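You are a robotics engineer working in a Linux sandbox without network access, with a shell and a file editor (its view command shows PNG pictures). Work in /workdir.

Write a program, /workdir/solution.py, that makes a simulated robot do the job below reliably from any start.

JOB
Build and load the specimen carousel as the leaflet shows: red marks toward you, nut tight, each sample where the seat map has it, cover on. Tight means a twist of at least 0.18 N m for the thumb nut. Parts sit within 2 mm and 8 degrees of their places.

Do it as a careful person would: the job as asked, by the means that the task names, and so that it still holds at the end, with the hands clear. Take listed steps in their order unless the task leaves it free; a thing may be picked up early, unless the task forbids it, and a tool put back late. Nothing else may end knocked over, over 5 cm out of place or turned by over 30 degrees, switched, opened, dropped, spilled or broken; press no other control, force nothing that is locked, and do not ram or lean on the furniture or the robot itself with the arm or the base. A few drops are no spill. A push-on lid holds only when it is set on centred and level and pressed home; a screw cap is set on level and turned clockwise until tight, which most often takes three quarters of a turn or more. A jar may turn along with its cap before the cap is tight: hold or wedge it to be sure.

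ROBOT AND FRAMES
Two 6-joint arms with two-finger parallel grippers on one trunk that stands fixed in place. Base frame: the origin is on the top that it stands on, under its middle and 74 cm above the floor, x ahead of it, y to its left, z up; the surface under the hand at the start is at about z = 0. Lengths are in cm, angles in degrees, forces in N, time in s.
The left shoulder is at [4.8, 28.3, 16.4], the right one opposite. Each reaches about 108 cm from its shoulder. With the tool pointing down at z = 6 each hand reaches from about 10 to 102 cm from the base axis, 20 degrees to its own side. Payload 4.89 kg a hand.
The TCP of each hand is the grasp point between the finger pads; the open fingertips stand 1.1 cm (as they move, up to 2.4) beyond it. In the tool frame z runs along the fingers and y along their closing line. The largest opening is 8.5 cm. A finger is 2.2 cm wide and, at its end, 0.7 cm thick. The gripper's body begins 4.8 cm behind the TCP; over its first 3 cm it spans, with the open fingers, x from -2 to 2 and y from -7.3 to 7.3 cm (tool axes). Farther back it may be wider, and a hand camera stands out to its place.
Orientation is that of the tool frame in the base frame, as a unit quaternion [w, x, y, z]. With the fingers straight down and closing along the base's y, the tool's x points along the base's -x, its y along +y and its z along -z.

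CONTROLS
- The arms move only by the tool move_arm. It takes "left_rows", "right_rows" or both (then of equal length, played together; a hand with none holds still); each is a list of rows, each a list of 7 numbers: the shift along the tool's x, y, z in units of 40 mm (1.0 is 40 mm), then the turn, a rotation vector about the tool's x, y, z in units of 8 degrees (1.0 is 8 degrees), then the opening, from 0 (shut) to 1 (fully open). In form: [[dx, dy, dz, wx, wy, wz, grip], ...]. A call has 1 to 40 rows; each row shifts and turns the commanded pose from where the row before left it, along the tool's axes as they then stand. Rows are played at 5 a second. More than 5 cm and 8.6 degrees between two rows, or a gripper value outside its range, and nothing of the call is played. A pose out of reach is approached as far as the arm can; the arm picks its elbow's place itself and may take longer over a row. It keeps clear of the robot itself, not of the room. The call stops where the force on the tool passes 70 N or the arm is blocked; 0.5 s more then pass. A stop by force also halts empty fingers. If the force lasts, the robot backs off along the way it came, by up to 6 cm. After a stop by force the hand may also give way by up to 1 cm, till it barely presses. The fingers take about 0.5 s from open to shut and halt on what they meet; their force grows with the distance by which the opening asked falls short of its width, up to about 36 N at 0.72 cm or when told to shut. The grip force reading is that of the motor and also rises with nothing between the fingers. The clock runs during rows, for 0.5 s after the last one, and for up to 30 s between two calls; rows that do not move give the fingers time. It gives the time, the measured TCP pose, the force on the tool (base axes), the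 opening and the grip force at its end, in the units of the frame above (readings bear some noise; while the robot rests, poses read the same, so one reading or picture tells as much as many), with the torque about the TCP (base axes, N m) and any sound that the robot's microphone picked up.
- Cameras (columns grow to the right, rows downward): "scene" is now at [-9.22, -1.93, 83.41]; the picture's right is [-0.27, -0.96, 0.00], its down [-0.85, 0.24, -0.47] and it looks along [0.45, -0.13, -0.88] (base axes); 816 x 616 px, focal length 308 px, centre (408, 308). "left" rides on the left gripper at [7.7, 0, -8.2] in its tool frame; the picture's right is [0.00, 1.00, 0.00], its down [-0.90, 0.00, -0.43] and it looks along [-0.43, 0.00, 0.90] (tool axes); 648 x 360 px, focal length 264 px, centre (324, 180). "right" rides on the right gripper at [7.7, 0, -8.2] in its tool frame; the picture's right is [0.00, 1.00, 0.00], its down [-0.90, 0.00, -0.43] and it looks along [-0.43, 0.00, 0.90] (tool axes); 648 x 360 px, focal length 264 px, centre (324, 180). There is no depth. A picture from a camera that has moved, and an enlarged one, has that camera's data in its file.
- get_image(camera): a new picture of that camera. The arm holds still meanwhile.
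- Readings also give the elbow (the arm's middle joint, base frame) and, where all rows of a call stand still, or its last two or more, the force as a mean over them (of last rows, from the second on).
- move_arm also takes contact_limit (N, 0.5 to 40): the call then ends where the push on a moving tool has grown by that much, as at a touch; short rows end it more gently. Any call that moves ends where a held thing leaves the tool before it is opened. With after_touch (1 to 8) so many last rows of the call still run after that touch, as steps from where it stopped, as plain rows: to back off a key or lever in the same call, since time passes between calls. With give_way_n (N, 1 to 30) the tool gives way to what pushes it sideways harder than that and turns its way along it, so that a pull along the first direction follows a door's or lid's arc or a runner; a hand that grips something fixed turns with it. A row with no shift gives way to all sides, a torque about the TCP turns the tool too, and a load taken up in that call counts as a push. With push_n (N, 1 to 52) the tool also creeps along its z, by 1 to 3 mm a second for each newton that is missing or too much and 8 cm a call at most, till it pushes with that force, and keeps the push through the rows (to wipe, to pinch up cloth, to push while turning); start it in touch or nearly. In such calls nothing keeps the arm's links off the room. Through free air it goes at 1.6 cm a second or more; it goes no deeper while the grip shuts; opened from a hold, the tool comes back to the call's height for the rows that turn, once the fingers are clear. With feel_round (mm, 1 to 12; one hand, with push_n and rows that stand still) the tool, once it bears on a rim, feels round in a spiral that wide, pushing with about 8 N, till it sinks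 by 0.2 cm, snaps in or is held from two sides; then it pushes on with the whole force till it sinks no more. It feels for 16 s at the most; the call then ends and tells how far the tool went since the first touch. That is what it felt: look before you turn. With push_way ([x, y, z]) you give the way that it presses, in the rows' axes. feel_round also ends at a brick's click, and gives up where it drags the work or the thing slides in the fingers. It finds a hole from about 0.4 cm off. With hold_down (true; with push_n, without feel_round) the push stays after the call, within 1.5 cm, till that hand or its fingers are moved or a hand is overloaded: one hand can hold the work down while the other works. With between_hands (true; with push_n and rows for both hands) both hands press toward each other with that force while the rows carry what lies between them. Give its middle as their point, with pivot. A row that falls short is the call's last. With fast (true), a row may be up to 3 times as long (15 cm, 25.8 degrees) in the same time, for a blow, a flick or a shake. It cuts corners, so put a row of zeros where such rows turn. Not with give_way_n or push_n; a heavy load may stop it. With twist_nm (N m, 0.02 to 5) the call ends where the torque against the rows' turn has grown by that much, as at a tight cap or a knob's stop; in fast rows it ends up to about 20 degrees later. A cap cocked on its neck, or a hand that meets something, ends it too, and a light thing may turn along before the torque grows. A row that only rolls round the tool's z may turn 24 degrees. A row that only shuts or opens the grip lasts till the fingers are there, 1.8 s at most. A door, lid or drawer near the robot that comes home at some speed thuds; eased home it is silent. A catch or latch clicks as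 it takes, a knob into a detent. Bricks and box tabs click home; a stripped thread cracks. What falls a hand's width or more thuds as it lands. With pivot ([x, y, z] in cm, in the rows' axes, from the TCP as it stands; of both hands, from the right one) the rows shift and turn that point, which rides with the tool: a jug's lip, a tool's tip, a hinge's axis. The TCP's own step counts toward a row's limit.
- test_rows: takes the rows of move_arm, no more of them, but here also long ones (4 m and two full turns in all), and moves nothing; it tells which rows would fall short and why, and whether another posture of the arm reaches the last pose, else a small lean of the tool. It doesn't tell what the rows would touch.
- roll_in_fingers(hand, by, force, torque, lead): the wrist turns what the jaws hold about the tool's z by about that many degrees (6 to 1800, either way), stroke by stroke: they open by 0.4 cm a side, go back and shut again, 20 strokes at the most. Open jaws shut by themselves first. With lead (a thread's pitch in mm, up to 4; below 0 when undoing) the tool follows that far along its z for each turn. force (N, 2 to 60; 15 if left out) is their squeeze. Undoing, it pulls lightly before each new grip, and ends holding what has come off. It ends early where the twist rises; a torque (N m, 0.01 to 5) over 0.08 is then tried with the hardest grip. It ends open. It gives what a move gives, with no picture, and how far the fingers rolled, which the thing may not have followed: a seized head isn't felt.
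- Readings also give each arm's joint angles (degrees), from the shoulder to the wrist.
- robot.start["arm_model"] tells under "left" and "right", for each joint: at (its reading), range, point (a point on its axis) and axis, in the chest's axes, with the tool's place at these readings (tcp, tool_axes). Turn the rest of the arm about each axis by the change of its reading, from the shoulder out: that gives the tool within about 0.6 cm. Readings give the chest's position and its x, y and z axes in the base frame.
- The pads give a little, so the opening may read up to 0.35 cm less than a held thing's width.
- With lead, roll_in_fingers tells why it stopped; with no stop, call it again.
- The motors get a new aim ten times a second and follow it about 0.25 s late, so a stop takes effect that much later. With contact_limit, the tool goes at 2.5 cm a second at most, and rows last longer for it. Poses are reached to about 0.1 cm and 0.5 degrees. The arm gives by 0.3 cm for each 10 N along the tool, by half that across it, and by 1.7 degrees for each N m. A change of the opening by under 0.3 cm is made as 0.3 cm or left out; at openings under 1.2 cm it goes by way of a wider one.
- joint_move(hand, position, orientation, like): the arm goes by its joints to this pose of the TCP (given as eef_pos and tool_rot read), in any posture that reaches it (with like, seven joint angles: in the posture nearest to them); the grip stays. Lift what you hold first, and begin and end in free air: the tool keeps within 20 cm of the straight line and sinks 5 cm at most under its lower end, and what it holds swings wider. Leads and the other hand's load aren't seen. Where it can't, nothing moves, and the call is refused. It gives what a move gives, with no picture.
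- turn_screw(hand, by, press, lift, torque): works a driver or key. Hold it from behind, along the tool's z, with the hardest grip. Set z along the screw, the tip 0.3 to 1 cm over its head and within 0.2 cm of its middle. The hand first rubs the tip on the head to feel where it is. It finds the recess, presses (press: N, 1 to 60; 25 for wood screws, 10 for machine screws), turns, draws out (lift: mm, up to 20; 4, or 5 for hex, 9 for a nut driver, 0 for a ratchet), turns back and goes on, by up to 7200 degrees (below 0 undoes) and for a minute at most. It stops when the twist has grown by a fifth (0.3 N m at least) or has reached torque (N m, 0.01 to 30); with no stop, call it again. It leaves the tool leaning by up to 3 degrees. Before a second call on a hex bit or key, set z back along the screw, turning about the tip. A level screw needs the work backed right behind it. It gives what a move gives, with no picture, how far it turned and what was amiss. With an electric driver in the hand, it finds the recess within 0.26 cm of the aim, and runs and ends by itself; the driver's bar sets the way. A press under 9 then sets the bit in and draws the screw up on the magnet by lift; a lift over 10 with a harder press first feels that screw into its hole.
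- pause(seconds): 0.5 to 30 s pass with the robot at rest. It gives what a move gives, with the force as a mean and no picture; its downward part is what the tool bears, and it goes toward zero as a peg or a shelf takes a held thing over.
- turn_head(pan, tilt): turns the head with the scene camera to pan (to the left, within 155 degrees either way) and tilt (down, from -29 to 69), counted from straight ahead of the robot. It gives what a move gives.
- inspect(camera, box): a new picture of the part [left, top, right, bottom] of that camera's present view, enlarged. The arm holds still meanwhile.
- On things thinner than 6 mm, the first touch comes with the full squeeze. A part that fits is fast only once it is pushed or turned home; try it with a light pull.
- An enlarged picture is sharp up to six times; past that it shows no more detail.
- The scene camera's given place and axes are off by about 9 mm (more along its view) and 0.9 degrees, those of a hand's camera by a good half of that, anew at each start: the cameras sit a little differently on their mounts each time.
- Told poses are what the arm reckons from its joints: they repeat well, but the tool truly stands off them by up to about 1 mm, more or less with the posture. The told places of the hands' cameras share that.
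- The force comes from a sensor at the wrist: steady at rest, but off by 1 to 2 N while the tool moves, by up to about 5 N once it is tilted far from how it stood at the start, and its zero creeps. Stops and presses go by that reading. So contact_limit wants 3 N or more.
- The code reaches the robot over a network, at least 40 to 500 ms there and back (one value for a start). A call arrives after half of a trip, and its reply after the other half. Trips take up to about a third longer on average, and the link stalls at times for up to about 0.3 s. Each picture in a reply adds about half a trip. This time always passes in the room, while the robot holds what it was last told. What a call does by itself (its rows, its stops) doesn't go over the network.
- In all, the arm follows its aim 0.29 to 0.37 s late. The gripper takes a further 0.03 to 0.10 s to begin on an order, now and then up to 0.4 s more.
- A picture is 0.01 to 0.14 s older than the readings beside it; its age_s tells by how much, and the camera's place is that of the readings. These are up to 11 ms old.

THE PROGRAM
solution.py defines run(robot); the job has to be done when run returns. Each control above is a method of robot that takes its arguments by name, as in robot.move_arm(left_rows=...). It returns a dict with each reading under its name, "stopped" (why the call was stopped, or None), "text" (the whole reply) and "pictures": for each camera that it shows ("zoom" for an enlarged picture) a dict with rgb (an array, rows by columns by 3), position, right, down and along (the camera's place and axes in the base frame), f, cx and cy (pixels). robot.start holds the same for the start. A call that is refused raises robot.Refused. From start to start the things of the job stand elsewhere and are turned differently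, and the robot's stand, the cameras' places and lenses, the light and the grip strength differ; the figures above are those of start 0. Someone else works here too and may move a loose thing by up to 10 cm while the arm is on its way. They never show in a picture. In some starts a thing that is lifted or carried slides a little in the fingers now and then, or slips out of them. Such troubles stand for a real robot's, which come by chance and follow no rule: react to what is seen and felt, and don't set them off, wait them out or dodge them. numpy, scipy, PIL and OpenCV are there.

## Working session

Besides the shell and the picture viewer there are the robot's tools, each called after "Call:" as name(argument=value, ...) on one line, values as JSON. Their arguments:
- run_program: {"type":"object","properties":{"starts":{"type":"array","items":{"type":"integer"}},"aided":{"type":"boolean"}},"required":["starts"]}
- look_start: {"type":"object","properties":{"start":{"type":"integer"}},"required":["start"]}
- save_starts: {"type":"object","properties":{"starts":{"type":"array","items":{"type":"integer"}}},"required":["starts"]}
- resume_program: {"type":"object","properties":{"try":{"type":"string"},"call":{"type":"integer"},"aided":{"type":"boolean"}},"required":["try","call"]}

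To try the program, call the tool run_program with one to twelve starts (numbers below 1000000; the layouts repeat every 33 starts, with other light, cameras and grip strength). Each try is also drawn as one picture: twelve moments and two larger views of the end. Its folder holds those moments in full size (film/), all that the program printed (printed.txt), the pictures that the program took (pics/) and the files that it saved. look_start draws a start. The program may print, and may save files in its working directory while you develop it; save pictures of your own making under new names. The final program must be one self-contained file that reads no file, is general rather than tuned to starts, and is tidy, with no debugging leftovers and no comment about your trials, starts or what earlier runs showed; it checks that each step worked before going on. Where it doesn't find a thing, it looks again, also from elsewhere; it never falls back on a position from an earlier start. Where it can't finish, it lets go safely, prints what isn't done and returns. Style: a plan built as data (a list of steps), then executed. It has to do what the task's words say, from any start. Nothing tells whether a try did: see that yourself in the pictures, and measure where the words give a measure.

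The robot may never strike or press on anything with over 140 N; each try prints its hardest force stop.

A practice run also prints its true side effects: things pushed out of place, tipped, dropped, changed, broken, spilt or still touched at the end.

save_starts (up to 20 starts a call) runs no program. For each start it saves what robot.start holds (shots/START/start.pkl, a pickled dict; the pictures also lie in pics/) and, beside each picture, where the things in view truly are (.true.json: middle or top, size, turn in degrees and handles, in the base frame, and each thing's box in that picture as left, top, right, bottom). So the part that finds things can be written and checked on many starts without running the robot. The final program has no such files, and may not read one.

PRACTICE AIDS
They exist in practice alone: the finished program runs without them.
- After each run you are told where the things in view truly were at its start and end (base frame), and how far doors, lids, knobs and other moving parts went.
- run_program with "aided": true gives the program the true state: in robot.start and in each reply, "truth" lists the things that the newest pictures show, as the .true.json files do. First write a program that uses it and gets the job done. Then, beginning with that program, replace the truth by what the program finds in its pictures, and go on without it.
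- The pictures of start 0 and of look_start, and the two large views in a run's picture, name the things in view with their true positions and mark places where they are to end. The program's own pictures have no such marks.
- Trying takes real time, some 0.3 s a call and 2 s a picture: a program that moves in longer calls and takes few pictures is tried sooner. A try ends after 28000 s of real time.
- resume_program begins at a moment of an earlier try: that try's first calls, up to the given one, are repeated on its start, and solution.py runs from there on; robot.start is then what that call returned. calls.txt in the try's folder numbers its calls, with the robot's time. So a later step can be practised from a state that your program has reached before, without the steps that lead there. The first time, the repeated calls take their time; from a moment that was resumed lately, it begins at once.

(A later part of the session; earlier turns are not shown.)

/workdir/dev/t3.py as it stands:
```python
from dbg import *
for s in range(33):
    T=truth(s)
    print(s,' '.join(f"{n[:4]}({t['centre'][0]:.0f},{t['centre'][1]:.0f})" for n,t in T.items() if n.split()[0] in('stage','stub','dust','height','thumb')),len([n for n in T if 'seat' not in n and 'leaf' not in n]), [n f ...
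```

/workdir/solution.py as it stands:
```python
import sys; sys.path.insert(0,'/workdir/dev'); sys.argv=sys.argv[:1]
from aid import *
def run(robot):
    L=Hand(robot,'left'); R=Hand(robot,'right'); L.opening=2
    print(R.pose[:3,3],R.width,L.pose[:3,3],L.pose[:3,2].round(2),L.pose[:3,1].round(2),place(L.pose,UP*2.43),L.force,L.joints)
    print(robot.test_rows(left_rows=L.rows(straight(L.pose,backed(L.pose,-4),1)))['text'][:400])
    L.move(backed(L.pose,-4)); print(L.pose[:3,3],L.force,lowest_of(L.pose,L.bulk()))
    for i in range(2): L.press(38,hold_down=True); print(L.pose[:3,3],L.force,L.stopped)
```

```bash
cd /workdir; sed -n 300,311p src/80_moves.py; sed -n 1,72p src/85_skills.py; cat src/50_hand.py src/55_cell.py
```

```text
def would_be_covered(cell, kind):
    """Whether the loaded turret would keep the hands from the part."""
    stand = cell.where[STAND]
    distance = gap(kind.middle(cell.where[kind]), stand[:3, 3]) - TURRET.radius - kind.radius
    if not 1 < distance < 12:
        return distance <= 1
    carousel = Solid.standing(stand, TURRET_LEVEL, NUT.seat[2, 3] + NUT_TOP, radius=TURRET.radius)
    before, after = (min((cost for cost, *_ in picks(cell, kind, cell.loose(), beside)), default=9.0)
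                     for beside in ((), [carousel]))
    return after > before + 0.8
# ---------------------------------------------------------------- looking closely

def close_view(cell, hand, kind, pose, border):
    """An enlarged view of the thing, with the other things and the hand's load in the way."""
    things = [(other, at) for other, at in cell.where.items() if other is not kind and other not in BOARDS]
    things += [(hand.held, hand.pose @ hand.hold)] if hand.held not in (None, kind) else []
    view = cell.look_at(hand, kind.outside(pose), border)
    return view.behind([body for other, at in things for body in other.shape.blockers(at)])


def refine(view, kind, pose, reach, lean):
    """The pose fitted in height too; lean is how far it may have tipped."""
    spin = 10 if kind.period else lean
    pose = fit(view, kind.shape, pose, reach, (1, 1, 0.001), (0.01, 0.01, spin))
    return fit(view, kind.shape, pose, 0.12, (1, 1, 0.3), (lean, lean, spin))


def borne_out(view, kind, pose):
    return agreement(view, kind.shape, pose) > least_fit(kind)


def any_spin(kind, pose):
    """A sample may have turned about its axis: its pose at the turns that look different."""
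    spins = np.linspace(-0.4, 0.5, 10) * kind.period if kind.is_sample and kind.period else [0]
    return [pose @ upright((0, 0, 0), spin) for spin in spins]


def measure(cell, hand, kind, guess, lean=0.01):
    """The thing's pose near the guess, or None where the picture doesn't bear one out."""
    view = close_view(cell, hand, kind, guess, 0.6)
    starts = guess, search(view, kind.shape, any_spin(kind, guess), 0.6, 0.05)
    pose = max((refine(view, kind, start, reach, lean) for start, reach in zip(starts, (0.25, 0.1))),
               key=lambda pose: evidence(view, kind.shape, pose))
    return pose if borne_out(view, kind, pose) else None


def best_fit(view, kind, starts):
    return max((fit(view, kind.shape, start, 0.15, (1, 1, 1), (10, 10, 10)) for start in starts),
               key=lambda pose: evidence(view, kind.shape, pose))


def measure_hold(cell, hand):
    """Finds how the load sits in the fingers: it may have slid down or swung about their closing line."""
    kind, guess = hand.held, hand.pose @ hand.hold
    view = close_view(cell, hand, kind, guess, 0.8)
    tips = place(hand.pose, UP * finger_length(hand.width))
    starts = [guess] + [
        search(view, kind.shape, [lifted(swung(guess, tips, turn(hand.pose[:3, 1], swing)), -slid)
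                                  for swing in swings for slid in (0, 0.3, 0.6)], 0.5, 0.05)
        for swings in ((-3, 0, 3), (-28, -21, -14, -7), (7, 14, 21, 28))]
    pose = best_fit(view, kind, starts)
    pose = best_fit(view, kind, any_spin(kind, pose))
    if not borne_out(view, kind, pose):
        raise Trouble(f"the {kind.name} doesn't show in the fingers")
    hand.hold = inverse(hand.pose) @ pose


def spun_like(pose, like, period):
    """Of the poses that look the same, the one that is turned most like the other."""
    between = like[:3, :3].T @ pose[:3, :3]
    spin = math.degrees(math.atan2(between[1, 0] - between[0, 1], between[0, 0] + between[1, 1]))
    return pose @ upright((0, 0, 0), (wrap(spin, period) if period else 0) - spin)


def examine(cell, hand, kind):
    """Brings what is known of a loose part up to date; it may have been moved, or taken for another."""
    before = cell.where[kind]
    middle, view = kind.middle(before), close_view(cell, hand, kind, before, 1.2)
    cell.lose(kind)
    if kind in SMALL:
        finding = Finding(cell, view, middle, 0.7)
        take_note(cell, [finding] * (finding.clarity > FAIR_FIT))
# ---------------------------------------------------------------- one hand

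class Trouble(Exception):
    """A step didn't work out."""


class Hand:
    """One arm with its gripper and its camera."""

    def __init__(self, robot, side):
        self.robot, self.side = robot, side
        self.read(robot.start)
        self.opening = min(self.width, FULL_OPENING)
        picture = self.robot.start["pictures"].get(side) or robot.get_image(camera=side)["pictures"][side]
        self.lens = picture
        self.camera = inverse(self.pose) @ View(picture).told
        self.mount, self.cast = np.eye(4), np.ones(3)
        self.held, self.hold = None, None

    def read(self, reply):
        side = self.side
        rotation = Rotation.from_quat(np.roll(reply[f"{side}_tool_rot"], -1)).as_matrix()
        self.pose = pose_of(reply[f"{side}_eef_pos"], rotation)
        self.joints = np.delete(reply[f"{side}_joint angles"], 2)
        self.width = reply[f"{side}_width"]
        self.force = np.array(reply[f"{side}_wrist_force"], float)
        self.torque = np.array(reply[f"{side}_ft_torque"], float)
        self.stopped = reply.get("stopped")
        return reply

    def rows(self, path):
        grip = float(np.clip(self.opening / FULL_OPENING, 0, 1))
        steps = [inverse(a) @ b for a, b in zip([self.pose] + path, path)]
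        return [[*map(float, step[:3, 3] / 4), *map(float, turn_vector(step[:3, :3]) / 8), grip] for step in steps]

    def send(self, rows, **options):
        return self.read(self.robot.move_arm(**{f"{self.side}_rows": rows}, **options))

    def can_follow(self, path):
        stride = math.ceil(len(path) / 39)
        rows = self.rows(path[::-1][::stride][::-1])
        return not any("fall short" in key for key in self.robot.test_rows(**{f"{self.side}_rows": rows}))

    def follow(self, path, **options):
        """Plays the path, and tells whether the tool came to its end."""
        rows = self.rows(path)
        for first in range(0, len(rows), 40):
            self.send(rows[first:first + 40], **options)
            self.check_hold()
            miss = inverse(self.pose) @ path[:first + 40][-1]
            if self.stopped or np.linalg.norm(miss[:3, 3]) > 1.2 or np.linalg.norm(turn_vector(miss[:3, :3])) > 4:
                return False
        return True

    def move(self, goal, shift=3.0, **options):
        return self.follow(straight(self.pose, goal, shift), **options)

    def set_opening(self, opening):
        self.opening = opening
        self.send(self.rows([self.pose]))

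    def press(self, force, **options):
        """Presses straight down, however the tool leans."""
        self.send(self.rows([self.pose] * 2), push_n=force, push_way=(-self.pose[2, :3]).tolist(), **options)
        self.check_hold()

    def check_hold(self):
        if self.held and self.width < 0.7:
            raise Trouble(f"the {self.held.name} slipped out of the fingers")

    def bulk(self):
        """The gripper and what it holds, as balls in the tool's frame."""
        load = [] if self.held is None else [placed_balls(self.hold, self.held.hull)]
        return np.vstack([hand_balls(max(self.opening, self.width)), *load])

    def balls(self):
        _, *links = arm_at(self.side, self.joints)
        return np.vstack([*links, placed_balls(self.pose, self.bulk())])

    def view_from(self, pose, picture=None):
        """The picture as taken from this pose of the tool, with the gripper and the arm in the way."""
        tip, half = finger_length(self.width), self.width / 2
        view = View(self.lens if picture is None else picture)
        view.told, view.mount, view.cast = pose @ self.camera, self.mount, self.cast
        view.blockers = [Convex.prism(rectangle(x, y, (0, sign * (half + out))), low, high).placed(pose, 0.05)
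                         for sign in (-1, 1) for x, y, out, low, high in (
                             (1.1, 0.36, 0.36, tip - 3.8, tip), (0.8, 0.67, 0.67, tip - 3.8, tip - 0.6),
                             (1.9, 2.5, 2.3, -8, tip - 3.4))]
        joints = self.joints if pose is self.pose else joints_for(self.side, pose)
        view.balls = np.vstack(arm_at(self.side, joints)[1:3])
        return view

    def enlarge(self, box):
        reply = self.robot.inspect(camera=self.side, box=[int(edge) for edge in box])
        return self.view_from(self.pose, reply["pictures"]["zoom"])

    def picture(self):
        return self.view_from(self.pose, self.robot.get_image(camera=self.side)["pictures"][self.side])

    def box_round(self, points, border):
        """The smallest box of the picture's own proportions that takes in the points."""
        whole = self.view_from(self.pose)
        pixels = whole.project(points)
        spare = border * whole.scale(points.mean(0))
        low, high = np.maximum(pixels.min(0) - spare, 0), np.minimum(pixels.max(0) + spare, whole.size)
        steps = np.gcd(*whole.size)
        size = whole.size // steps * np.clip(math.ceil(np.max((high - low) / whole.size) * steps), steps // 6, steps)
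        corner = np.clip(np.round((low + high - size) / 2), 0, whole.size - size)
        return [*corner, *(corner + size)]
# ---------------------------------------------------------------- both arms among the things

PARKS = [np.array([pan, lift, elbow, lift + elbow, 90, roll], float) for lift, elbow in ((-20, 100), (-5, 35))
         for pan in (15, -10, -35, -70, -105, -135, -160) for roll in (0, 90)]


class Cell:
    """The two hands, and what is known of the table."""

    def __init__(self, robot):
        self.hands = [Hand(robot, "right"), Hand(robot, "left")]
        self.troubles = Trouble, robot.Refused
        self.where, self.mounted, self.last_seen, self.misfits = {}, [], {}, {}
        self.dice, self.setbacks, self.unknown, self.handled = np.random.default_rng(0), 0, [], set()

    def other(self, hand):
        return self.hands[hand is self.hands[0]]

    def loose(self):
        return [kind for kind in PARTS if kind in self.where and kind not in self.mounted]

    def missing(self):
        return [kind for kind in (RACK, *PARTS) if kind not in self.where]

    def lose(self, kind):
        self.last_seen[kind] = kind.middle(self.where.pop(kind))

    def doubt(self):
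        """A random cost that grows with the setbacks in a step, so that no failed choice is made for ever."""
        return 0.4 * self.setbacks * self.dice.random()

    def solids(self, without=()):
        known = [solid for kind, pose in self.where.items() if kind not in without for solid in kind.solids(pose)]
        return [TABLE, *MAST, *BOUNDS, *self.unknown, *known]

    def space(self, hand, bulk=None, without=(), parked=False):
        """With parked, only the other arm's foot counts, since the rest of it can make way."""
        other = self.other(hand).balls()
        return Space(hand.side, hand.bulk() if bulk is None else bulk, self.solids(without), other[:4] if parked else other)

    def parks(self, hand, needed, wished):
        """Poses at which the arm is clear of the needed balls and, if it may be, of the wished ones; the best first."""
        found = []
        for joints in PARKS:
            pose, *links = arm_at(hand.side, joints)
            arm = np.vstack([*links, placed_balls(pose, hand.bulk())])[4:]
            if ball_gap(arm, needed) > 2.5:
                effort = np.abs(joints - hand.joints) @ [1, 1, 1, 0, 0, 0.3]
                found.append((effort + 40 * max(0.0, 7 - ball_gap(arm, wished)), pose))
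        return [pose for _, pose in sorted(found, key=lambda entry: entry[0])]

    def drive(self, hand, goal):
        """Takes the first clear route that the arm can follow; False if there is none."""
        for path in islice(self.space(hand).routes(hand.pose, goal), 6):
            if not path or hand.can_follow(path):
                if not hand.follow(path):
                    raise Trouble(f"the {hand.side} arm was stopped on its way")
                return True
        return False

    def reach(self, hand, goal, ahead=()):
        """Brings the tool to the goal, with the other arm clear of the way and of the poses ahead; False if it can't."""
        other, space = self.other(hand), self.space(hand, parked=True)
        path = next(space.routes(hand.pose, goal), None)
        if path is None:
            return False
        needed, wished = (space.arm_balls([hand.pose, *poses, *ahead]) for poses in ([goal], path))
        if ball_gap(other.balls(), wished) > 6:
            return self.drive(hand, goal)
        return (any(self.drive(other, park) and self.drive(hand, goal) for park in self.parks(other, needed, wished)[:5])
                or ball_gap(other.balls(), needed) > 2 and self.drive(hand, goal))

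    def travel(self, hand, goal, ahead=()):
        if not self.reach(hand, goal, ahead):
            raise Trouble(f"no clear way for the {hand.side} arm")

    def furnished(self, hand, view):
        """The view with the other arm, the mast and the boards in the way."""
        tall = MAST + [solid for board in BOARDS if board in self.where for solid in board.solids(self.where[board])]
        view = view.behind([solid.blocker(0.3) for solid in tall])
        view.balls = np.vstack([view.balls, self.other(hand).balls()])
        return view

    def look_at(self, hand, points, border=0.5):
        return self.furnished(hand, hand.enlarge(hand.box_round(np.atleast_2d(points), border)))

    def viewpoints(self, points, distance, hands, taken):
        """Hands and poses from which the points show, the best first; eyes taken before are avoided."""
        middle, found = points.mean(0), []
        for hand in hands:
            space = self.space(hand, parked=True)
            for yaw, pitch in product(range(0, 360, 30), (0, 18, -18)):
                turned = pose_of(rotation=tool_down(yaw, pitch))
                pose = shifted(turned, middle - place(turned @ hand.camera, distance * unit([0, -0.12, 1])))
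                if space.room([pose]) < 1.5:
                    continue
                view = self.furnished(hand, hand.view_from(pose))
                view.balls = np.vstack([view.balls[:-len(hand.balls())], space.other])
                alike = max((unit(eye - middle) @ unit(view.eye - middle) for eye in taken), default=0.0)
                effort = np.abs(joints_for(hand.side, pose) - hand.joints) @ [1, 1, 1, 0, 0, 0.5]
                merit = view.resolves(points).mean() - 3 * max(0.0, alike - 0.82) - effort / 1500 - abs(pitch) / 500
                found.append((merit, hand, pose))
        return [(hand, pose) for _, hand, pose in sorted(found, key=lambda entry: -entry[0])]

    def bring_camera(self, points, distance, hands, taken):
        """Brings a camera to where it sees the points, and tells whose it is; None if none can get there."""
        return next((hand for hand, pose in self.viewpoints(points, distance, hands, taken)[:6] if self.reach(hand, pose)), None)

    def face(self, points, distance, hands=None, taken=()):
        hand = self.bring_camera(points, distance, hands or self.hands, taken)
        if hand is None:
            raise Trouble("no camera can be brought to look there")
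        return hand
```

```bash
cd /workdir; cat src/70_find.py src/75_survey.py; cat dev/build.py dev/stub.py
```

```text
# ---------------------------------------------------------------- finding the things

LARGE = [RACK, COVER, TURRET, SHUTTLE]
FAIR_FIT, SURE_FIT, WORST_FIT = 0.5, 0.66, 2.2
TURRET_MARKS = turret_marks()


def least_fit(kind):
    """The share of its edges that a picture has to show. Many of the turret's and the cover's are faint."""
    return {COVER: 0.38, TURRET: 0.41}.get(kind, FAIR_FIT)


def is_flat(pose):
    return abs(pose[2, 2]) > 0.985


def settle(view, kind, pose, reach=0.15, rise=0.001):
    """The pose fitted to the view; rise is how far its height may be off."""
    swing = (0.01, 0.01, 15 if kind.period else 0.01) if is_flat(pose) else (15, 15, 15)
    return fit(view, kind.shape, pose, reach, (1, 1, rise), swing)


def floor_at(cell, point, kind):
    """The height of what lies under the point, and whether that has holes for a sample's pin."""
    tops = [(solid.top, thing in (RACK, TURRET))
            for thing, pose in cell.where.items() if thing in (STAND, *LARGE) and thing is not kind
            for solid in thing.solids(pose) if solid.distance(np.array([[*point[:2], solid.pose[2, 3]]]))[0] < 0]
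    return max(tops, default=(0.0, False))


def on_floor(cell, view, kind, pose):
    """The pose moved along the line of sight to the floor that suits its apparent size best."""
    free = settle(view, kind, pose, rise=0.7)
    sight, foot = kind.middle(free) - view.eye, kind.outside(free)[:, 2].min()
    options = []
    for level, holed in {floor_at(cell, view.eye + sight * share, kind) for share in np.linspace(0.6, 1.3, 36)}:
        for sunk in (0.0, 0.8) if holed and kind.is_sample and tilt_of(free) < 5 else (0.0,):
            slid = shifted(free, sight * (level - sunk - foot) / sight[2])
            supported = abs(floor_at(cell, kind.middle(slid), kind)[0] - level) < 0.05
            options.append((abs(level - sunk - foot) + 0.8 * (not supported) - 0.3 * sunk, slid))
    return settle(view, kind, min(options, key=lambda option: option[0])[1], 0.08)


def indexed(view, turret):
    """The turret's pose, turned by whole seats till its marks are where the picture has them."""
    return max(spun(turret, 36), key=lambda turned: agreement(view, TURRET_MARKS, turned, 0.04))


def recognise(cell, view, kind, point, reach):
    """The pose in which the view shows such a thing near the point, if it shows one at all."""
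    floor = max(0.0, point[2] - kind.height / 2)
    rough = [search(view, kind.shape, [kind.laid(rotation, point, floor) for rotation in rotations], reach, 0.08)
             for rotations in kind.rests]
    pose = max((settle(view, kind, pose, 0.2, 0.3 if kind in SMALL else 0.001) for pose in rough),
               key=lambda pose: evidence(view, kind.shape, pose))
    return on_floor(cell, view, kind, pose) if kind in SMALL else indexed(view, pose) if kind is TURRET else pose


def colour_of(view, kind, pose):
    """The colour of a small thing's top, or of a sample's crystal; None where that is hidden."""
    rings = ((0.45, SAMPLE_TOP), (0.45, SAMPLE_TOP - 0.4)) if kind.is_sample else ((0.8, kind.height),)
    points = place(pose, np.vstack([np.c_[circle(radius, 16), np.full(16, z)] for radius, z in rings]))
    shown = view.behind(kind.shape.blockers(pose, 0.08)[:2] * kind.is_sample).shows(points)
    return np.median(view.colours(points[shown], 1.5), axis=0) / view.cast if shown.sum() >= 6 else None


def colour_misfit(colour, kind):
    """About 1 where the colour is as far from the kind's own as the light can make it. Metal may be bright or dark."""
    if colour is None:
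        return 0.6
    both = np.array([colour, kind.colour], float)
    levels = both.max(1) + 20
    seen, own = both @ np.exp(2j * np.pi * np.arange(3) / 3) / levels
    hue, shade = np.angle(seen / own) * math.sqrt(abs(seen * own)), math.log(levels[0] / levels[1])
    return math.hypot(hue / 0.12, (abs(seen) - abs(own)) / 0.25, shade / (1.1 if kind in (CUP, SLEEVE) else 0.55))


def shows_hole(view, pose):
    """Whether a sample's top is dark in the middle, as the cup's is; None where the top doesn't show."""
    inner, outer = (place(pose, np.c_[circle(radius, 12), np.full(12, SAMPLE_TOP)]) for radius in (0.1, 0.45))
    if unit(view.eye - inner[0]) @ pose[:3, 2] < 0.35 or not view.shows(inner).all():
        return None
    return bool(np.median(view.colours(inner)) < 0.65 * np.median(view.colours(outer)))


class Finding:
    """A small thing in a view: for each kind that it might be, its pose and how badly it would fit."""

    def __init__(self, cell, view, point, reach):
        shapes = {kind.shape: kind for kind in SMALL}
        poses = {shape: recognise(cell, view, kind, point, reach) for shape, kind in shapes.items()}
        weights = {shape: evidence(view, shape, pose) for shape, pose in poses.items()}
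        best = max(weights, key=weights.get)
        self.clarity, self.middle = agreement(view, best, poses[best]), shapes[best].middle(poses[best])
        colour = colour_of(view, shapes[best], poses[best])
        hole = shows_hole(view, poses[best]) if shapes[best].is_sample else None
        self.poses = {kind: poses[kind.shape] for kind in SMALL}
        self.misfits = {kind: 0.5 * (weights[best] - weights[kind.shape]) + 6 * max(0.0, 0.6 - self.clarity)
                        + colour_misfit(colour, kind) + 1.2 * (hole is (kind is not CUP)) for kind in SMALL}


def sure_ones(findings):
    return [finding for finding in findings if finding.clarity > SURE_FIT]


def names_for(cell, findings):
    """Names the findings and the known loose things anew, no name twice: for each kind its pose and its misfits."""
    kinds = [kind for kind in SMALL if kind not in cell.mounted]
    things = [(finding.poses, finding.misfits, None) for finding in findings]
    things += [(dict.fromkeys(kinds, cell.where[kind]), cell.misfits[kind], kind) for kind in kinds if kind in cell.where]
    table = np.array([[misfits[kind] - 0.2 * (kind is name) + 0.3 * (name is not None) for _, misfits, name in things]
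                      for kind in kinds]).reshape(len(kinds), len(things))
    return {kinds[row]: (things[column][0][kinds[row]], things[column][1])
            for row, column in zip(*linear_sum_assignment(np.minimum(table, WORST_FIT))) if table[row, column] < WORST_FIT}


def take_note(cell, findings):
    named = names_for(cell, findings)
    for kind in cell.loose():
        if kind in SMALL:
            cell.lose(kind)
    for kind, (pose, misfits) in named.items():
        cell.where[kind], cell.misfits[kind] = pose, misfits


def note_large(cell, view, kind, point, reach):
    """Notes the thing if the view shows it there. The cover and the turret look alike from afar: the better fit stands."""
    alike = [other for other in (COVER, TURRET) if other not in cell.mounted] if kind in (COVER, TURRET) else [kind]
    sight = point - view.eye
    poses = {other: recognise(cell, view, other, point + sight * (other.height - kind.height) / 2 / sight[2], reach)
             for other in alike}
    best = max(alike, key=lambda other: evidence(view, other.shape, poses[other]))
    if agreement(view, best.shape, poses[best]) > least_fit(best):
        for other in alike:
            if other in cell.where and gap(cell.where[other][:3, 3], poses[best][:3, 3]) < 4:
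                cell.lose(other)
        cell.where[best] = poses[best]


def plan_of(cell, view):
    plan = Plan(view, work_area(cell.where[STAND], PLAN_STEP))
    for kind in set(cell.where) - set(BOARDS):
        plan.erase(kind.shape, cell.where[kind])
    return plan


def sight_large(cell, hand, plan, kind):
    for score, point in plan.spots(kind.shape, 180 * (kind in (RACK, SHUTTLE)), 0.0, 2):
        outside = kind.hull[:, :3] + point * [1, 1, 0]
        if score > 0.17 and kind not in cell.where and plan.view.shows(outside).mean() > 0.6:
            view = cell.look_at(hand, grid(point, [kind.radius] * 2, kind.radius, point[2]).reshape(-1, 3))
            note_large(cell, view, kind, point, 1.2)


def sight_small(cell, hand, plan, findings):
    """Enlarges whatever small thing the plan shows anew, and adds it to the findings."""
    view = plan.view
    spots = plan.spots(SMALL_THING, 0, 0.0, 14)
    for kind in (STAND, COVER) if cell.mounted[:3] != PARTS[:3] else (TURRET, COVER):
        if kind in cell.where:
            spots += [spot for spot in plan.spots(SMALL_THING, 0, cell.where[kind][2, 3] + 3.5 * (kind is not TURRET), 14)
                      if gap(spot[1], cell.where[kind][:3, 3]) < 6]
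    for score, point in sorted(spots, key=lambda spot: -spot[0]):
        known = [kind.middle(pose) for kind, pose in cell.where.items() if kind in SMALL]
        known = np.array([view.eye + 99 * UP, *known, *(finding.middle for finding in sure_ones(findings))])
        beside = segment_gaps(known, view.eye, 1.5 * point - 0.5 * view.eye).min() < 1.5
        if score > 0.2 and not beside and view.resolves(point + np.c_[circle(1.2, 6), np.zeros(6)]).all():
            finding = Finding(cell, cell.look_at(hand, point, 2.0), point - 0.6 * UP, 1.2)
            if finding.clarity > FAIR_FIT and view.shows(finding.middle)[0] and cdist([finding.middle], known).min() > 1.4:
                alike = [other for other in findings if gap(other.middle, finding.middle) < 1.4]
                findings[:] = [other for other in findings if other not in alike]
                findings.append(max([finding, *alike], key=lambda other: other.clarity))


def explore(cell, around, spread):
    """Looks over the table from place after place, the likeliest first, till nothing is missing."""
    area = work_area(cell.where[STAND], 2).reshape(-1, 3) + UP
    area = area[solid_gaps(cell.solids(), np.c_[area + 2 * UP, np.zeros(len(area))] + [0, 0, 4.5, 0]) > 0]
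    belief = (1 + np.sum(((area - around)[:, :2] / spread) ** 2, 1)) ** -1.5
    nearness = np.exp(-0.5 * (cdist(area, area) / 14) ** 2)
    dice, findings, eyes = np.random.default_rng(cell.setbacks), [], []
    for _ in range(20):
        patch = belief * nearness[np.argmax(nearness @ belief)]
        points = area[dice.choice(len(area), 120, p=patch / patch.sum())]
        hand = cell.bring_camera(points, 34, cell.hands, [eye for eye in eyes if gap(eye, points.mean(0)) < 25])
        if hand is None:
            belief *= 1 - 0.9 * patch / patch.max()
            continue
        view = cell.furnished(hand, hand.picture())
        for kind in LARGE:
            if kind in cell.missing():
                sight_large(cell, hand, plan_of(cell, view), kind)
        if set(cell.missing()) & set(SMALL):
            sight_small(cell, hand, plan_of(cell, view), findings)
        if not set(cell.missing()) - set(SMALL) and not set(SMALL) - {*cell.mounted, *names_for(cell, sure_ones(findings))}:
            findings = sure_ones(findings)
            break
        eyes.append(view.eye)
        belief *= np.where(view.resolves(area), 0.08, 1 - 0.6 * patch / patch.max())
    take_note(cell, findings)
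    if cell.missing():
        raise Trouble("not to be found: " + ", ".join(kind.name for kind in cell.missing()))
# ---------------------------------------------------------------- getting to know the table

LOOKOUTS = [([50, -22, 50], 90), ([35, -22, 50], 90), ([65, -22, 45], 90)]
SURVEY_OPENING = 2.0


def find_stand(cell):
    """Looks down from high up with both hands till the stand is found; gives each hand's whole and enlarged view."""
    for hand in cell.hands:
        hand.opening = SURVEY_OPENING
        hand.move(lifted(hand.pose, max(1.0, 40 - hand.pose[2, 3])), 4.4)
    for point, yaw in LOOKOUTS:
        for hand in cell.hands:
            mirror = MIRROR[hand.side]
            cell.travel(hand, mirror @ pose_of(point, tool_down(yaw, -8)) @ mirror)
        wholes = [cell.furnished(hand, hand.picture()) for hand in cell.hands]
        rough = find_plate(wholes, grid((50, 0), (45, 40), 0.5))
        views = [cell.look_at(hand, STAND.outside(rough), 1.5) for hand in cell.hands]
        fits = [(view, spot_stand(view, rough @ upright((0, 0, 0), flip))) for view in views for flip in (0, 180)]
        view, pose = max(fits, key=lambda entry: evidence(entry[0], STAND.shape, entry[1]))
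        front, back = (evidence(view, STAND.shape, turned) for turned in spun(pose, 180))
        if agreement(view, STAND.shape, pose) > 0.55 and front > back + 2:
            cell.where[STAND] = upright(pose[:3, 3] * [1, 1, 0], yaw_of(pose))
            return wholes, views
    raise Trouble("the stand isn't to be seen")


def calibrate_camera(cell, hand, far_view):
    """Finds how the hand's camera sits on its mount, and its colour cast, from views of the stand."""
    marks, views, sights, eyes = STAND.outside(cell.where[STAND]), [far_view], [], []
    while views or len(eyes) < 7:
        if not views:
            cell.face(marks, 21, [hand], eyes[-3:])
            views.append(cell.look_at(hand, marks, 1.5))
            eyes.append(views[0].eye)
        view = views.pop()
        seen = spot_stand(view, cell.where[STAND])
        if agreement(view, STAND.shape, seen) > 0.55:
            sights.append((view, seen))
        if len(sights) == 4:
            hand.mount[:], cell.where[STAND] = calibrate(sights, cell.where[STAND])
            table = table_colour(hand.picture(), cell.where[STAND])
            hand.cast[:] = np.exp(contrast(table, TABLE_COLOUR)[0])
            return
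    raise Trouble("the stand doesn't show clearly enough")


def survey(cell):
    """Finds the stand and the boards, and how the cameras sit."""
    cell.where, cell.unknown = {}, [Solid.standing(pose_of([70, 0, 0]), 0, 27, (44, 50))]
    wholes, far_views = find_stand(cell)
    cell.where.update(find_boards(wholes, cell.where[STAND]))
    cell.unknown = [Solid.standing(np.eye(4), 0, 6, (200, 200)), *beyond_boards(cell.where[STAND])]
    for hand, view in zip(cell.hands, far_views):
        calibrate_camera(cell, hand, view)
    cell.where.update(find_boards(wholes, cell.where[STAND]))


def find_parts(cell):
    explore(cell, cell.where[STAND][:3, 3], (32, 60))
    cell.unknown = beyond_boards(cell.where[STAND])
import glob,sys
def source(): return '\n\n'.join(open(f).read().rstrip()+'\n' for f in sorted(glob.glob('/workdir/src/*.py')))
if __name__=='__main__':
    s=source(); open('/workdir/dev/sol.py','w').write(s)
    if len(sys.argv)>1: open('/workdir/solution.py','w').write(s)
import sys; sys.path.insert(0,'/workdir/dev')
from wrap import go
def run(robot): go(robot)
```

```bash
cd /workdir; cat dev/sub.py; cat dev/wrap.py; cat /tmp/t3.py; grep -n "class Kind" -A48 src/20_shapes.py; grep -n "^RACK\|^BOARDS\|^LEAFLET\|^SEAT_MAP\|^MAP" src/*.py; ls runs | tail -30; ls runs/041* 
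```

```text
def sub(f,a,b):
    f=f if '/' in f else __import__('glob').glob(f'/workdir/src/{f}*')[0]
    s=open(f).read(); assert s.count(a)==1,(f,a,s.count(a)); open(f,'w').write(s.replace(a,b))
"""runs the built program with logging hooks"""
import sys; sys.path.insert(0,'/workdir/dev')
from aid import *
import sol,traceback
def go(robot,setup=None):
    S=dict(n=0,t=0,calls=0,cell=None)
    LOG=open('log.txt','w')
    def log(*a): print(f"[{S['t']:.0f}]",*a,file=LOG,flush=True)
    sol.print=lambda m: (log('##',m),m.startswith('Done') or print(f"[{S['t']:.0f}]",m.replace('Setback: ','')[:90]))
    def sv(view,tag,**extra): S['n']+=1; nm=f"v{S['n']:03d}_{tag.replace(' ','')[:12]}"; savev(view,nm,extra=dict(extra,side=S.get('side'),t=S['t'],truth=S.get('truth'))); return nm
    f_ins=robot.inspect
    def ins(**k):
        r=f_ins(**k); S['truth']=T=r.get('truth')
        for t in (T.get('things') if isinstance(T,dict) else T) or ():
            if t['name']=='thumb nut' and t['centre'][2]>8 and t['yaw']!=S.get('ny'): S['ny']=t['yaw']; log('TRUE nut',t['yaw'],t['centre'],[u['yaw'] for u in (T.get('things') if isinstance(T,dict) else T) if 'turret' in u['name']])
        return r
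    robot.inspect=ins
    def rd(r,h,reply):
        S['t']=reply.get('time_s',S['t'])
        S['reply']=reply
        if h.stopped and 'changed by as much' not in h.stopped[:400]: log('STOP',h.side,h.stopped[:170],'w',h.width)
        for k,v in reply.items():
            if 'sound' in k and v: log('SOUND',v)
    hook(sol.Hand,'read',rd)
    def cv(r,cell,hand,kind,pose,border): S['view']=r; S['cell']=cell; S['side']=hand.side
    hook(sol,'close_view',cv)
    def rel(kind,a,b):
        o=inverse(b)@spun_like(a,b,kind.period); return f"d {(a[:3,3]-b[:3,3]).round(2)} r {turn_vector(o[:3,:3]).round(1)}"
    def ms(r,cell,hand,kind,guess,lean=0):
        nm=sv(S['view'],'m'+kind.name,kind=kind.name,guess=guess,pose=r)
        log('measure',nm,'NONE' if r is None else rel(kind,r,guess)+f" ag {agreement(S['view'],kind.shape,r):.2f}")
    hook(sol,'measure',ms)
    f_hold=sol.measure_hold
    def mh(cell,hand):
        g=hand.pose@hand.hold; k=hand.held
        try: f_hold(cell,hand)
        finally:
            p=hand.pose@hand.hold; nm=sv(S['view'],'h'+k.name,kind=k.name,guess=g,pose=p,tool=hand.pose); o=inverse(hand.pose)
            log('hold',nm,'tool-frame',rel(k,o@p,o@g),f"ag {agreement(S['view'],k.shape,p):.2f} w {hand.width}")
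    sol.measure_hold=mh
    f_ex=sol.examine
    def ex(cell,hand,kind):
        g=cell.where[kind]; S['f']=None; f_ex(cell,hand,kind); p=cell.where.get(kind); nm=sv(S['view'],'e'+kind.name,kind=kind.name,guess=g,pose=p); f=S['f']
        log('examine',nm,'GONE' if p is None else rel(kind,p,g)+f" ag {agreement(S['view'],kind.shape,p):.2f} tilt {tilt_of(p):.0f}",'' if f is None else ' '.join(f'{k.name[:4]}:{m:.1f}' for k,m in sorted(f.misfits.items(),key=lambda e:e[1])[:2]))
    sol.examine=ex
    def fd(r,f,cell,view,point,reach):
        S['f']=f
        if reach>1: sv(view,'z',point=point,middle=f.middle,clarity=f.clarity,misfits={k.name:m for k,m in f.misfits.items()},poses={k.name:m for k,m in f.poses.items()})
    hook(sol.Finding,'__init__',fd)
    hook(sol.Plan,'__init__',lambda r,p,view,cells: sv(view,'w'))
    f_pick=sol.approach
    def pk(cell,m):
        S['cell']=cell; p=cell.where[m.kind]
        log('MOVE',m.kind.name,m.hand.side,m.kind.middle(p).round(1),f"tilt {tilt_of(p):.0f} pitch {m.grip.pitch:.0f} cost {m.grip.cost:.1f} ->",m.place.onto.name if m.place.onto else m.place.pose[:3,3].round(0)); return f_pick(cell,m)
    sol.approach=pk
    hook(sol,'lower',lambda r,hand,tool,force: log(f'lower {r:.2f} xy',(hand.pose[:2,3]-tool[:2,3]).round(2),'F',hand.force))
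    f_press=sol.Hand.press
    def pr(h,force,**o): a=h.pose; f_press(h,force,**o); log('PRESS',force,o,(h.pose[:3,3]-a[:3,3]).round(2),h.force)
    sol.Hand.press=pr
    f_exp=sol.explore
    def exl(cell,around,spread):
        wanted=cell.missing(); S['cell']=cell; log('explore',[k.name for k in wanted][:3],np.round(around,1)); f_exp(cell,around,spread)
        log('found',[(k.name,k.middle(cell.where[k]).round(1).tolist(),round(tilt_of(cell.where[k]))) for k in wanted if len(wanted)<4 or tilt_of(cell.where[k])>5])
    sol.explore=exl
    hook(sol.Cell,'__init__',lambda r,c,robot: S.update(cell=c))
    def tr(self,*a):
        Exception.__init__(self,*a)
        if S['cell']: dump_state(S['cell'],f"st_{S['t']:.0f}.pkl")
    sol.Trouble.__init__=tr
    t0=time.process_time()
    try: (setup or sol.run)(robot)
    except Exception: print('CRASH',traceback.format_exc())
    if S['cell']: pickle.dump({getattr(k,'name',None) or ('leaflet' if k is LEAFLET else 'seat map'):p for k,p in S['cell'].where.items()},open('where.pkl','wb'))
    print('END cpu %.0f t %.0f'%(time.process_time()-t0,S['t']))
import sys; sys.path.insert(0,'/workdir/dev'); sys.argv=sys.argv[:1]
from feas import *
for s in (1,4,28,30,32):
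    R=Fake(s); C=Cell(R); C.where=layout(s,np.random.default_rng(s)); C.unknown=beyond_boards(C.where[STAND])
    for h in C.hands: h.opening=2; h.move(lifted(h.pose,max(1,40-h.pose[2,3])))
    for k in SAMPLES:
        if RACK.solids(C.where[RACK])[0].distance(C.where[k][None,:3,3])[0]<0: print(s,k.name,gap(nearest_hole(C,k),C.where[k][:3,3]))
        if is_jammed(C,k):
            t=time.time(); m=move_to_loosen(C,k); print(time.time()-t); h=m.hand; tool=C.where[k]@m.grip.tool; h.opening=m.grip.width+m.grip.spare
            way=(m.place.pose-C.where[k])[:3,3]; print(way,tool[:3,1])
            C.travel(h,backed(tool,HOVER),[tool]); h.move(backed(tool,4)); t=time.time(); o=C.other(h)
            for p in islice(bearings_on_rack(C,h,tool,way),1):
                inv=inverse(C.where[RACK])
                print(s,k.name,h.side,place(inv,tool[:3,3]).round(1),'helper',place(inv@p,UP*2.43).round(1),round(lean_of(p)),round(time.time()-t,1),C.drive(o,backed(p,4)))
88:class Kind:
89-    """A kind of thing: its edges, the room it takes up, and where it belongs on the stand."""
90-    name: str
91-    shape: Shape
92-    body: tuple                # layers of (low, high, half sizes, radius)
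93-    seat: np.ndarray = None    # its final pose in the stand's frame
94-    period: float = 0.0        # the turn after which it looks the same; 0 for a round thing
95-    colour: tuple = None       # of a small thing; a sample's is that of its crystal
96-    tilts: tuple = (0,)        # at which it can come to rest
97-
98-    @property
99-    def height(self):
100-        return self.body[-1][1]
101-
102-    @property
103-    def radius(self):
104-        return max(math.hypot(*half) + radius for _, _, half, radius in self.body)
105-
106-    @property
107-    def is_sample(self):
108-        return self in SAMPLES
109-
110-    def middle(self, pose):
111-        return place(pose, UP * self.height / 2)
112-
113-    def solids(self, pose):
114-        return [Solid.standing(pose, *layer) for layer in self.body]
115-
116-    def laid(self, rotation, middle, floor):
117-        """The pose that is turned so and rests on the floor, with its middle over that point."""
118-        pose = pose_of(middle - rotation @ UP * self.height / 2, rotation)
119-        return lifted(pose, floor - self.outside(pose)[:, 2].min())
120-
121-    def outside(self, pose):
122-        return place(pose, self.hull[:, :3])
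123-
124-    @cached_property
125-    def rests(self):
126-        """For each tilt at which it can rest, the rotations in which it may lie so."""
127-        spins = np.arange(0, self.period or 1, 15 if self.is_sample else 3)
128-        return [[turn(bearing(side), tilt) @ turn(UP, spin) for side in range(0, 360 if tilt % 180 else 1, 18)
129-                 for spin in spins] for tilt in self.tilts]
130-
131-    @cached_property
132-    def hull(self):
133-        """Points on its outside, as balls with no radius."""
134-        rims = [(circle(radius, 12) if radius else rectangle(*half), z)
135-                for low, high, half, radius in self.body for z in (low, high)]
136-        return np.vstack([np.c_[rim, np.full(len(rim), z), np.zeros(len(rim))] for rim, z in rims])
src/20_shapes.py:10:RACK_HALF, RACK_TOP = (4.4, 11.2), 1.6
src/20_shapes.py:153:RACK = Kind("rack", rack_shape(), ((0, RACK_TOP, RACK_HALF, 0),), period=180)
src/20_shapes.py:224:BOARDS = LEAFLET, SEAT_MAP = Board((9.65, 21.0), 26.6, 29.0), Board((8.2, 12.0), 25.7, 26.5)
src/80_moves.py:8:RACK_HOLES = [(x, 4.5 * y, RACK_TOP - PIN_TOP) for x in (-2.3, 2.3) for y in range(-2, 3)]
034_start46
034_start67
034_start86
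035_start67
036_start65
036_start67
037_start65
038_start65
039_start65
040_start65
041_start65
042_start65
043_start100
043_start48
043_start50
043_start51
043_start66
043_start98
044_start100
045_start100
046_start100
047_start100
048_start100
049_start100
050_start131
050_start133
050_start52
050_start54
050_start57
050_start58
calls.txt
film
film.png
pics
printed.txt
solution.py
```

```bash
cd /workdir; for r in 035_start67 036_start67 037_start65 038_start65 039_start65 040_start65 041_start65; do echo "=== $r"; grep -v "^import\|^from\|^$" runs/$r/solution.py | cut -c1-170 | head -34 | tail -22; done 2>/dev/null | head -150; cat dev/aid.py | head -70; OMP_NUM_THREADS=1 python3 /tmp/t3.py
```

```text
=== 035_start67
def T(r):
    t=r.get('truth'); t=t.get('things') if isinstance(t,dict) else t
    return [(x['name'][:8],x['centre']) for x in t or () if x['name'].startswith(('sulph','stub stor'))]
def run(robot):
    r=robot.pause(seconds=1); print(r['left_eef_pos'],r['left_wrist_force'],r['left_ft_torque'],r['left_width'])
    for i in range(9):
        r=robot.move_arm(left_rows=[[0,0,-(.15 if i<6 else .5)/4,0,0,0,0]]+[[0]*7]*3)
        print(r['left_eef_pos'],r['left_wrist_force'],r['left_ft_torque'],r['left_width'],T(robot.get_image(camera='left')))
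=== 036_start67
def part(robot):
    f=sol.Hand.follow
    def slow(h,path,**o):
        if o.get('contact_limit')==30 and h.held:
            for p in sol.straight(h.pose,path[-1],.25):
                r=h.send(h.rows([p])); print(h.pose[:3,3].round(2),h.force,h.width,r[sol.Cell.other(C,h).side+'_wrist_force'],h.stopped and h.stopped[:50])
            return True
        return f(h,path,**o)
    sol.Hand.follow=slow
    global C
    C=cell=sol.Cell(robot)
    for name,*step in sol.PLAN[:3]: sol.carry_out(cell,*step)
def run(robot): go(robot,part)
=== 037_start65
def T(r):
    t=r.get('truth'); t=t.get('things') if isinstance(t,dict) else t
    return [(x['centre'],x['yaw'],x.get('tilt')) for x in t or () if x['name'].startswith(('rhodo','stub stor'))]
def run(robot):
    def P(r): print(r['time_s'],r['right_eef_pos'],r['right_wrist_force'],r['right_ft_torque'][2],r['right_width'],r['left_wrist_force'][2],(r['stopped'] or '')[:40],T(ro
    P(robot.pause(seconds=.5))
    for i in range(6):
        s=1 if i%2==0 else -1
        P(robot.move_arm(right_rows=[[0,0,0,0,0,s*1.0,0]]*(5 if i==0 else 10),push_n=10,push_way=[0,0,-1]))
=== 038_start65
def T(r):
    t=r.get('truth'); t=t.get('things') if isinstance(t,dict) else t
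    return [(x['centre'],x['foot_top_z'],x['yaw'],x.get('tilt')) for x in t or () if x['name'].startswith(('rhodo',))]
def run(robot):
    def P(r,pic=True): print(r['time_s'],r['right_eef_pos'],r['right_wrist_force'],r['right_ft_torque'][2],r['right_width'],r['left_wrist_force'][2],(r['stopped'] or '')[
    def mv(*rows,**k): return robot.move_arm(right_rows=list(rows),**k)
    def up(d,g): return [0,0,-d/4,0,0,0,g]
    r=mv(up(0,.3)); r=mv(up(.45,.3)); r=P(mv(up(0,0)))
    roll=lambda a,n:[[0,0,0,0,0,a,0]]*n
    for i in range(4): P(mv(*roll(1.5,1)),False)
    for i in range(4): P(mv(*roll(-1.5,1)),False)
    for i in range(7):
        r=mv(up(0,.3)); r=mv(up(-.5,.3),up(-.5,.3),contact_limit=5) if 0 else mv(up(4.45-r['right_eef_pos'][2],.3)); mv(up(0,0)); r=P(mv(up(.3,0)),False)
        r=P(mv(*(roll(2.5,2)+roll(-2.5,4)+roll(2.5,2))*5))
=== 039_start65
def T(r):
    t=r.get('truth'); t=t.get('things') if isinstance(t,dict) else t
    return [(x['centre'],x['foot_top_z'],x['yaw'],x.get('tilt')) for x in t or () if x['name'].startswith(('rhodo',))]
def run(robot):
    def P(r,pic=True): print(r['right_eef_pos'][2],r['right_wrist_force'][2],r['right_ft_torque'][2],r['right_width'],r['left_wrist_force'][2],(r['stopped'] or '')[:40],T
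    def mv(*rows,**k): return robot.move_arm(right_rows=list(rows),**k)
    def up(d,g): return [0,0,-d/4,0,0,0,g]
    roll=lambda a,n:[[0,0,0,0,0,a,0]]*n
    r=mv(up(0,.3)); r=mv(up(.45,.3)); mv(up(0,0)); r=mv(*roll(2.5,3))
    for i in range(14):
        s=-1 if i%2==0 else 1
        r=mv(up(0,.25)); r=mv(up(4.42-r['right_eef_pos'][2],.25)); mv(up(0,0)); mv(*roll(s*2,1)); r=P(mv(up(.55,0),up(0,0)),False)
        r=P(mv(*roll(s*2.5,5)))
=== 040_start65
def T(r):
    t=r.get('truth'); t=t.get('things') if isinstance(t,dict) else t
    return [(x['centre'],x['yaw'],x.get('tilt')) for x in t or () if x['name'].startswith(('rhodo','stub stor'))]
def run(robot):
    def P(r,pic=True): print(r['right_eef_pos'][2],r['right_wrist_force'],r['right_width'],r['left_wrist_force'][2],(r['stopped'] or '')[:40],T(robot.get_image(camera='ri
    def mv(*rows,**k): return robot.move_arm(right_rows=list(rows),**k)
    def up(d,g): return [0,0,-d/4,0,0,0,g]
    L=Hand(robot,'left'); L.opening=1.3; print(L.pose[:3,3])
    L.move(lifted(L.pose,1.6)); print(L.pose[:3,3],L.force)
    print(L.move(shifted(L.pose,np.array([-2.6,-2.2,0])),.5,contact_limit=8),L.pose[:3,3],L.stopped)
    L.press(52,hold_down=True); L.press(52,hold_down=True); print(L.pose[:3,3],L.force)
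    for i in range(9):
        r=P(mv(up(.22,0),up(0,0),up(0,0)))
        if r['right_width']<.5: break
=== 041_start65
def T(r):
    t=r.get('truth'); t=t.get('things') if isinstance(t,dict) else t
    return [(x['centre'],x['yaw'],x.get('tilt')) for x in t or () if x['name'].startswith(('rhodo','stub stor'))]
def run(robot):
    L=Hand(robot,'left'); R=Hand(robot,'right'); L.opening=1.3
    def P(): print(R.pose[:3,3],R.force,R.width,(R.stopped or '')[:30],T(robot.get_image(camera='right')))
    L.press(52,hold_down=True); L.press(52,hold_down=True)
    R.set_opening(3); R.move(lifted(R.pose,.45)); a=heading(R.pose[:2,1]); print(a)
    R.move(swung(R.pose,R.pose[:3,3],turn(UP,wrap(41-a,180)))); R.set_opening(0); P()
    for s,n in ((1,9),(-1,16)):
      for i in range(n):
        R.send(R.rows([shifted(R.pose,s*.13*bearing(41))])+R.rows([R.pose]*2)); 
        if i%2==0: P()
"""helpers for aided experiments (run inside the sim)"""
import sys; sys.path.insert(0,'/workdir/dev')
from sol import *
import json,pickle,time
np.set_printoptions(suppress=True,precision=3,linewidth=170)
NAMES={'stage':SHUTTLE,'height':SLEEVE,'stub':TURRET,'thumb':NUT,'dust':COVER,'beam':SAMPLES[0],**{k.name:k for k in SAMPLES[1:]}}
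def kind_of(t):
    return RACK if 'stor' in t['name'] else NAMES.get(t['name'].split()[0])
def truth_poses(things):
    out={}
    for t in things:
        k=kind_of(t)
        if k: out[k]=upright([*t['centre'][:2],t['foot_top_z'][0]],t['yaw']+90)
    return out
def savev(view,name,items=(),extra=None):
    im=view.rgb.astype(np.uint8)[...,::-1].copy(); cv2.imwrite(name+'.png',im)
    pickle.dump(dict(cast=view.cast,told=view.told,mount=view.mount,f=view.f,centre=view.centre,convex=[(b.normals,b.offsets,b.ball) for b in view.blockers],balls=view.balls,extra=extra),open(name+'.pkl','wb'))
    if items:
        for shape,pose in items:
            P,T=view.visible_edges(shape,pose)
            for u in view.project(P): cv2.circle(im,tuple(int(round(a*16)) for a in u),12,(0,255,0),-1,cv2.LINE_AA,4)
        cv2.imwrite(name+'_o.png',im)
class _Old(pickle.Unpickler):
    def find_class(s,m,n):
        return type('S',(),{}) if n=='Shape' else super().find_class(m,n)
def loadv(name):
    name=name[:-4] if name[-4:] in('.png','.pkl') else name
    d=_Old(open(name+'.pkl','rb')).load()
    v=View(dict(rgb=cv2.imread(name+'.png')[...,::-1].copy(),right=d['told'][:3,0],down=d['told'][:3,1],along=d['told'][:3,2],position=d['told'][:3,3],f=d['f'],cx=d['centre'][0]+.5,cy=d['centre'][1]+.5))
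    v.mount=d['mount']; v.cast=d.get('cast',np.ones(3))
    if 'convex' in d: v.blockers=[Convex(*b) for b in d['convex']]; v.balls=d['balls']
    else: v.blockers=[Convex(p[:,:3],p[:,3],np.array([0,0,0,15.])).placed(pose,.05) for sh,pose in d['blockers'] for p in sh.planes]
    v.extra=d['extra']; return v
def show(p): return f"{p[:3,3]} yaw {yaw_of(p):.1f} tilt {tilt_of(p):.1f}"

def hook(owner,name,after):
    """calls after(result,*args) after each call of owner.name"""
    f=getattr(owner,name)
    def g(*a,**k):
        r=f(*a,**k); after(r,*a,**k); return r
    setattr(owner,name,g)

ALLK={k.name:k for k in (STAND,RACK,*PARTS)}; ALLK.update({'leaflet':LEAFLET,'seat map':SEAT_MAP}); KNAME={k:n for n,k in ALLK.items()}
def dump_state(c,name):
    hands=[{k:(KNAME.get(v) if k=='held' else {**v,'rgb':v['rgb']*0} if k=='lens' else v) for k,v in vars(h).items() if k!='robot'} for h in c.hands]
    import gzip
    pickle.dump(dict(hands=hands,where={KNAME[k]:p for k,p in c.where.items()},mounted=[KNAME[k] for k in c.mounted],last_seen={KNAME[k]:p for k,p in c.last_seen.items()},
        misfits={KNAME[k]:{KNAME[a]:b for a,b in m.items()} for k,m in c.misfits.items()},setbacks=c.setbacks,unknown=[(u.pose,u.half,u.radius) for u in c.unknown]),gzip.open(name,'wb'))
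def load_state(name):
    import gzip
    from fake import Fake
    d=pickle.load(gzip.open(name,'rb')); R=Fake(0); Fake.get_image=lambda s,camera:{'pictures':{camera:next(v for k,v in s.start['pictures'].items() if k!='scene')}}
    c=Cell(R)
    for h,v in zip(c.hands,d['hands']): vars(h).update(v); h.held=ALLK.get(h.held); R.st.update({h.side+'_eef_pos':h.pose[:3,3],h.side+'_tool_rot':np.roll(Rotation.from_matrix(h.pose[:3,:3]).as_quat(),1),h.side+'_width':h.width,h.side+'_joint angles':np.insert(h.joints,2,0)})
    c.where={ALLK[k]:p for k,p in d['where'].items()}; c.mounted=[ALLK[k] for k in d['mounted']]; c.last_seen={ALLK[k]:p for k,p in d['last_seen'].items()}
    c.misfits={ALLK[k]:{ALLK[a]:b for a,b in m.items()} for k,m in d['misfits'].items()}; c.setbacks=d['setbacks']; c.unknown=[Solid(*u) for u in d['unknown']]
    return c
1 sulphur 2.7147276644386236
0.7454385757446289
[ 1.978 -1.859  0.   ] [-0.729  0.685  0.   ]
1 sulphur right [ 0.4 -2.6  4.6] helper [-3.   6.   2.5] 36 0.7 True
4 beam current cup 0.0
28 sulphur 0.027046503927107602
30 sulphur 0.07257544702502326
32 rhodonite 1.4136236159610103
0.4757070541381836
[1.068 0.927 0.   ] [0.755 0.655 0.   ]
32 rhodonite right [-3.3 -5.5  4.6] helper [3.  2.  2.5] 36 0.5 True
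```

```bash
cd /workdir; cat solution.py; sed -n 72,84p runs/050_start131/calls.txt | cut -c1-220; grep -n "PRESS\|MOVE" runs/050_start131/log.txt | head
```

```text
import sys; sys.path.insert(0,'/workdir/dev'); sys.argv=sys.argv[:1]
from aid import *
def run(robot):
    L=Hand(robot,'left'); R=Hand(robot,'right'); L.opening=2
    print(R.pose[:3,3],R.width,L.pose[:3,3],L.pose[:3,2].round(2),L.pose[:3,1].round(2),place(L.pose,UP*2.43),L.force,L.joints)
    print(robot.test_rows(left_rows=L.rows(straight(L.pose,backed(L.pose,-4),1)))['text'][:400])
    L.move(backed(L.pose,-4)); print(L.pose[:3,3],L.force,lowest_of(L.pose,L.bulk()))
    for i in range(2): L.press(38,hold_down=True); print(L.pose[:3,3],L.force,L.stopped)
72 123.5 s move_arm
73 123.6 s inspect
74 126.6 s move_arm
75 126.7 s inspect
76 127.4 s test_rows
77 132.0 s move_arm
78 134.6 s move_arm
79 135.8 s move_arm
80 137.2 s move_arm
81 138.4 s move_arm
82 145.8 s move_arm
83 147.2 s move_arm
84 149.2 s move_arm
5:[104] MOVE rhodonite right [20.4  9.9  1.9] tilt 0 pitch 0 cost 0.0 -> rack
8:[138] PRESS 38 {'hold_down': True} [ 0.02  0.   -0.94] [1.2 0.9 2.6]
12:[164] MOVE sulphur right [16.5 -3.1  1. ] tilt 0 pitch 0 cost 0.0 -> rack
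19:[207] MOVE shuttle right [35.8 -0.3  2.8] tilt 0 pitch 0 cost 0.0 -> stand
26:[238] MOVE sleeve right [ 39.8 -15.7   0.6] tilt 0 pitch 0 cost 0.0 -> shuttle
33:[269] MOVE turret left [ 26.8 -33.3   1.1] tilt 0 pitch 0 cost 0.0 -> shuttle
40:[303] MOVE thumb nut left [ 40.8 -20.7   0.6] tilt 0 pitch 0 cost 0.0 -> turret
48:[494] MOVE beam current cup left [ 44.4 -14.9   1. ] tilt 0 pitch 0 cost 0.0 -> turret
55:[521] MOVE garnet left [ 20.1 -14.3   1. ] tilt 0 pitch 0 cost 0.0 -> turret
62:[549] MOVE alumina right [28.5 32.5  1. ] tilt 0 pitch 0 cost 0.0 -> turret
```

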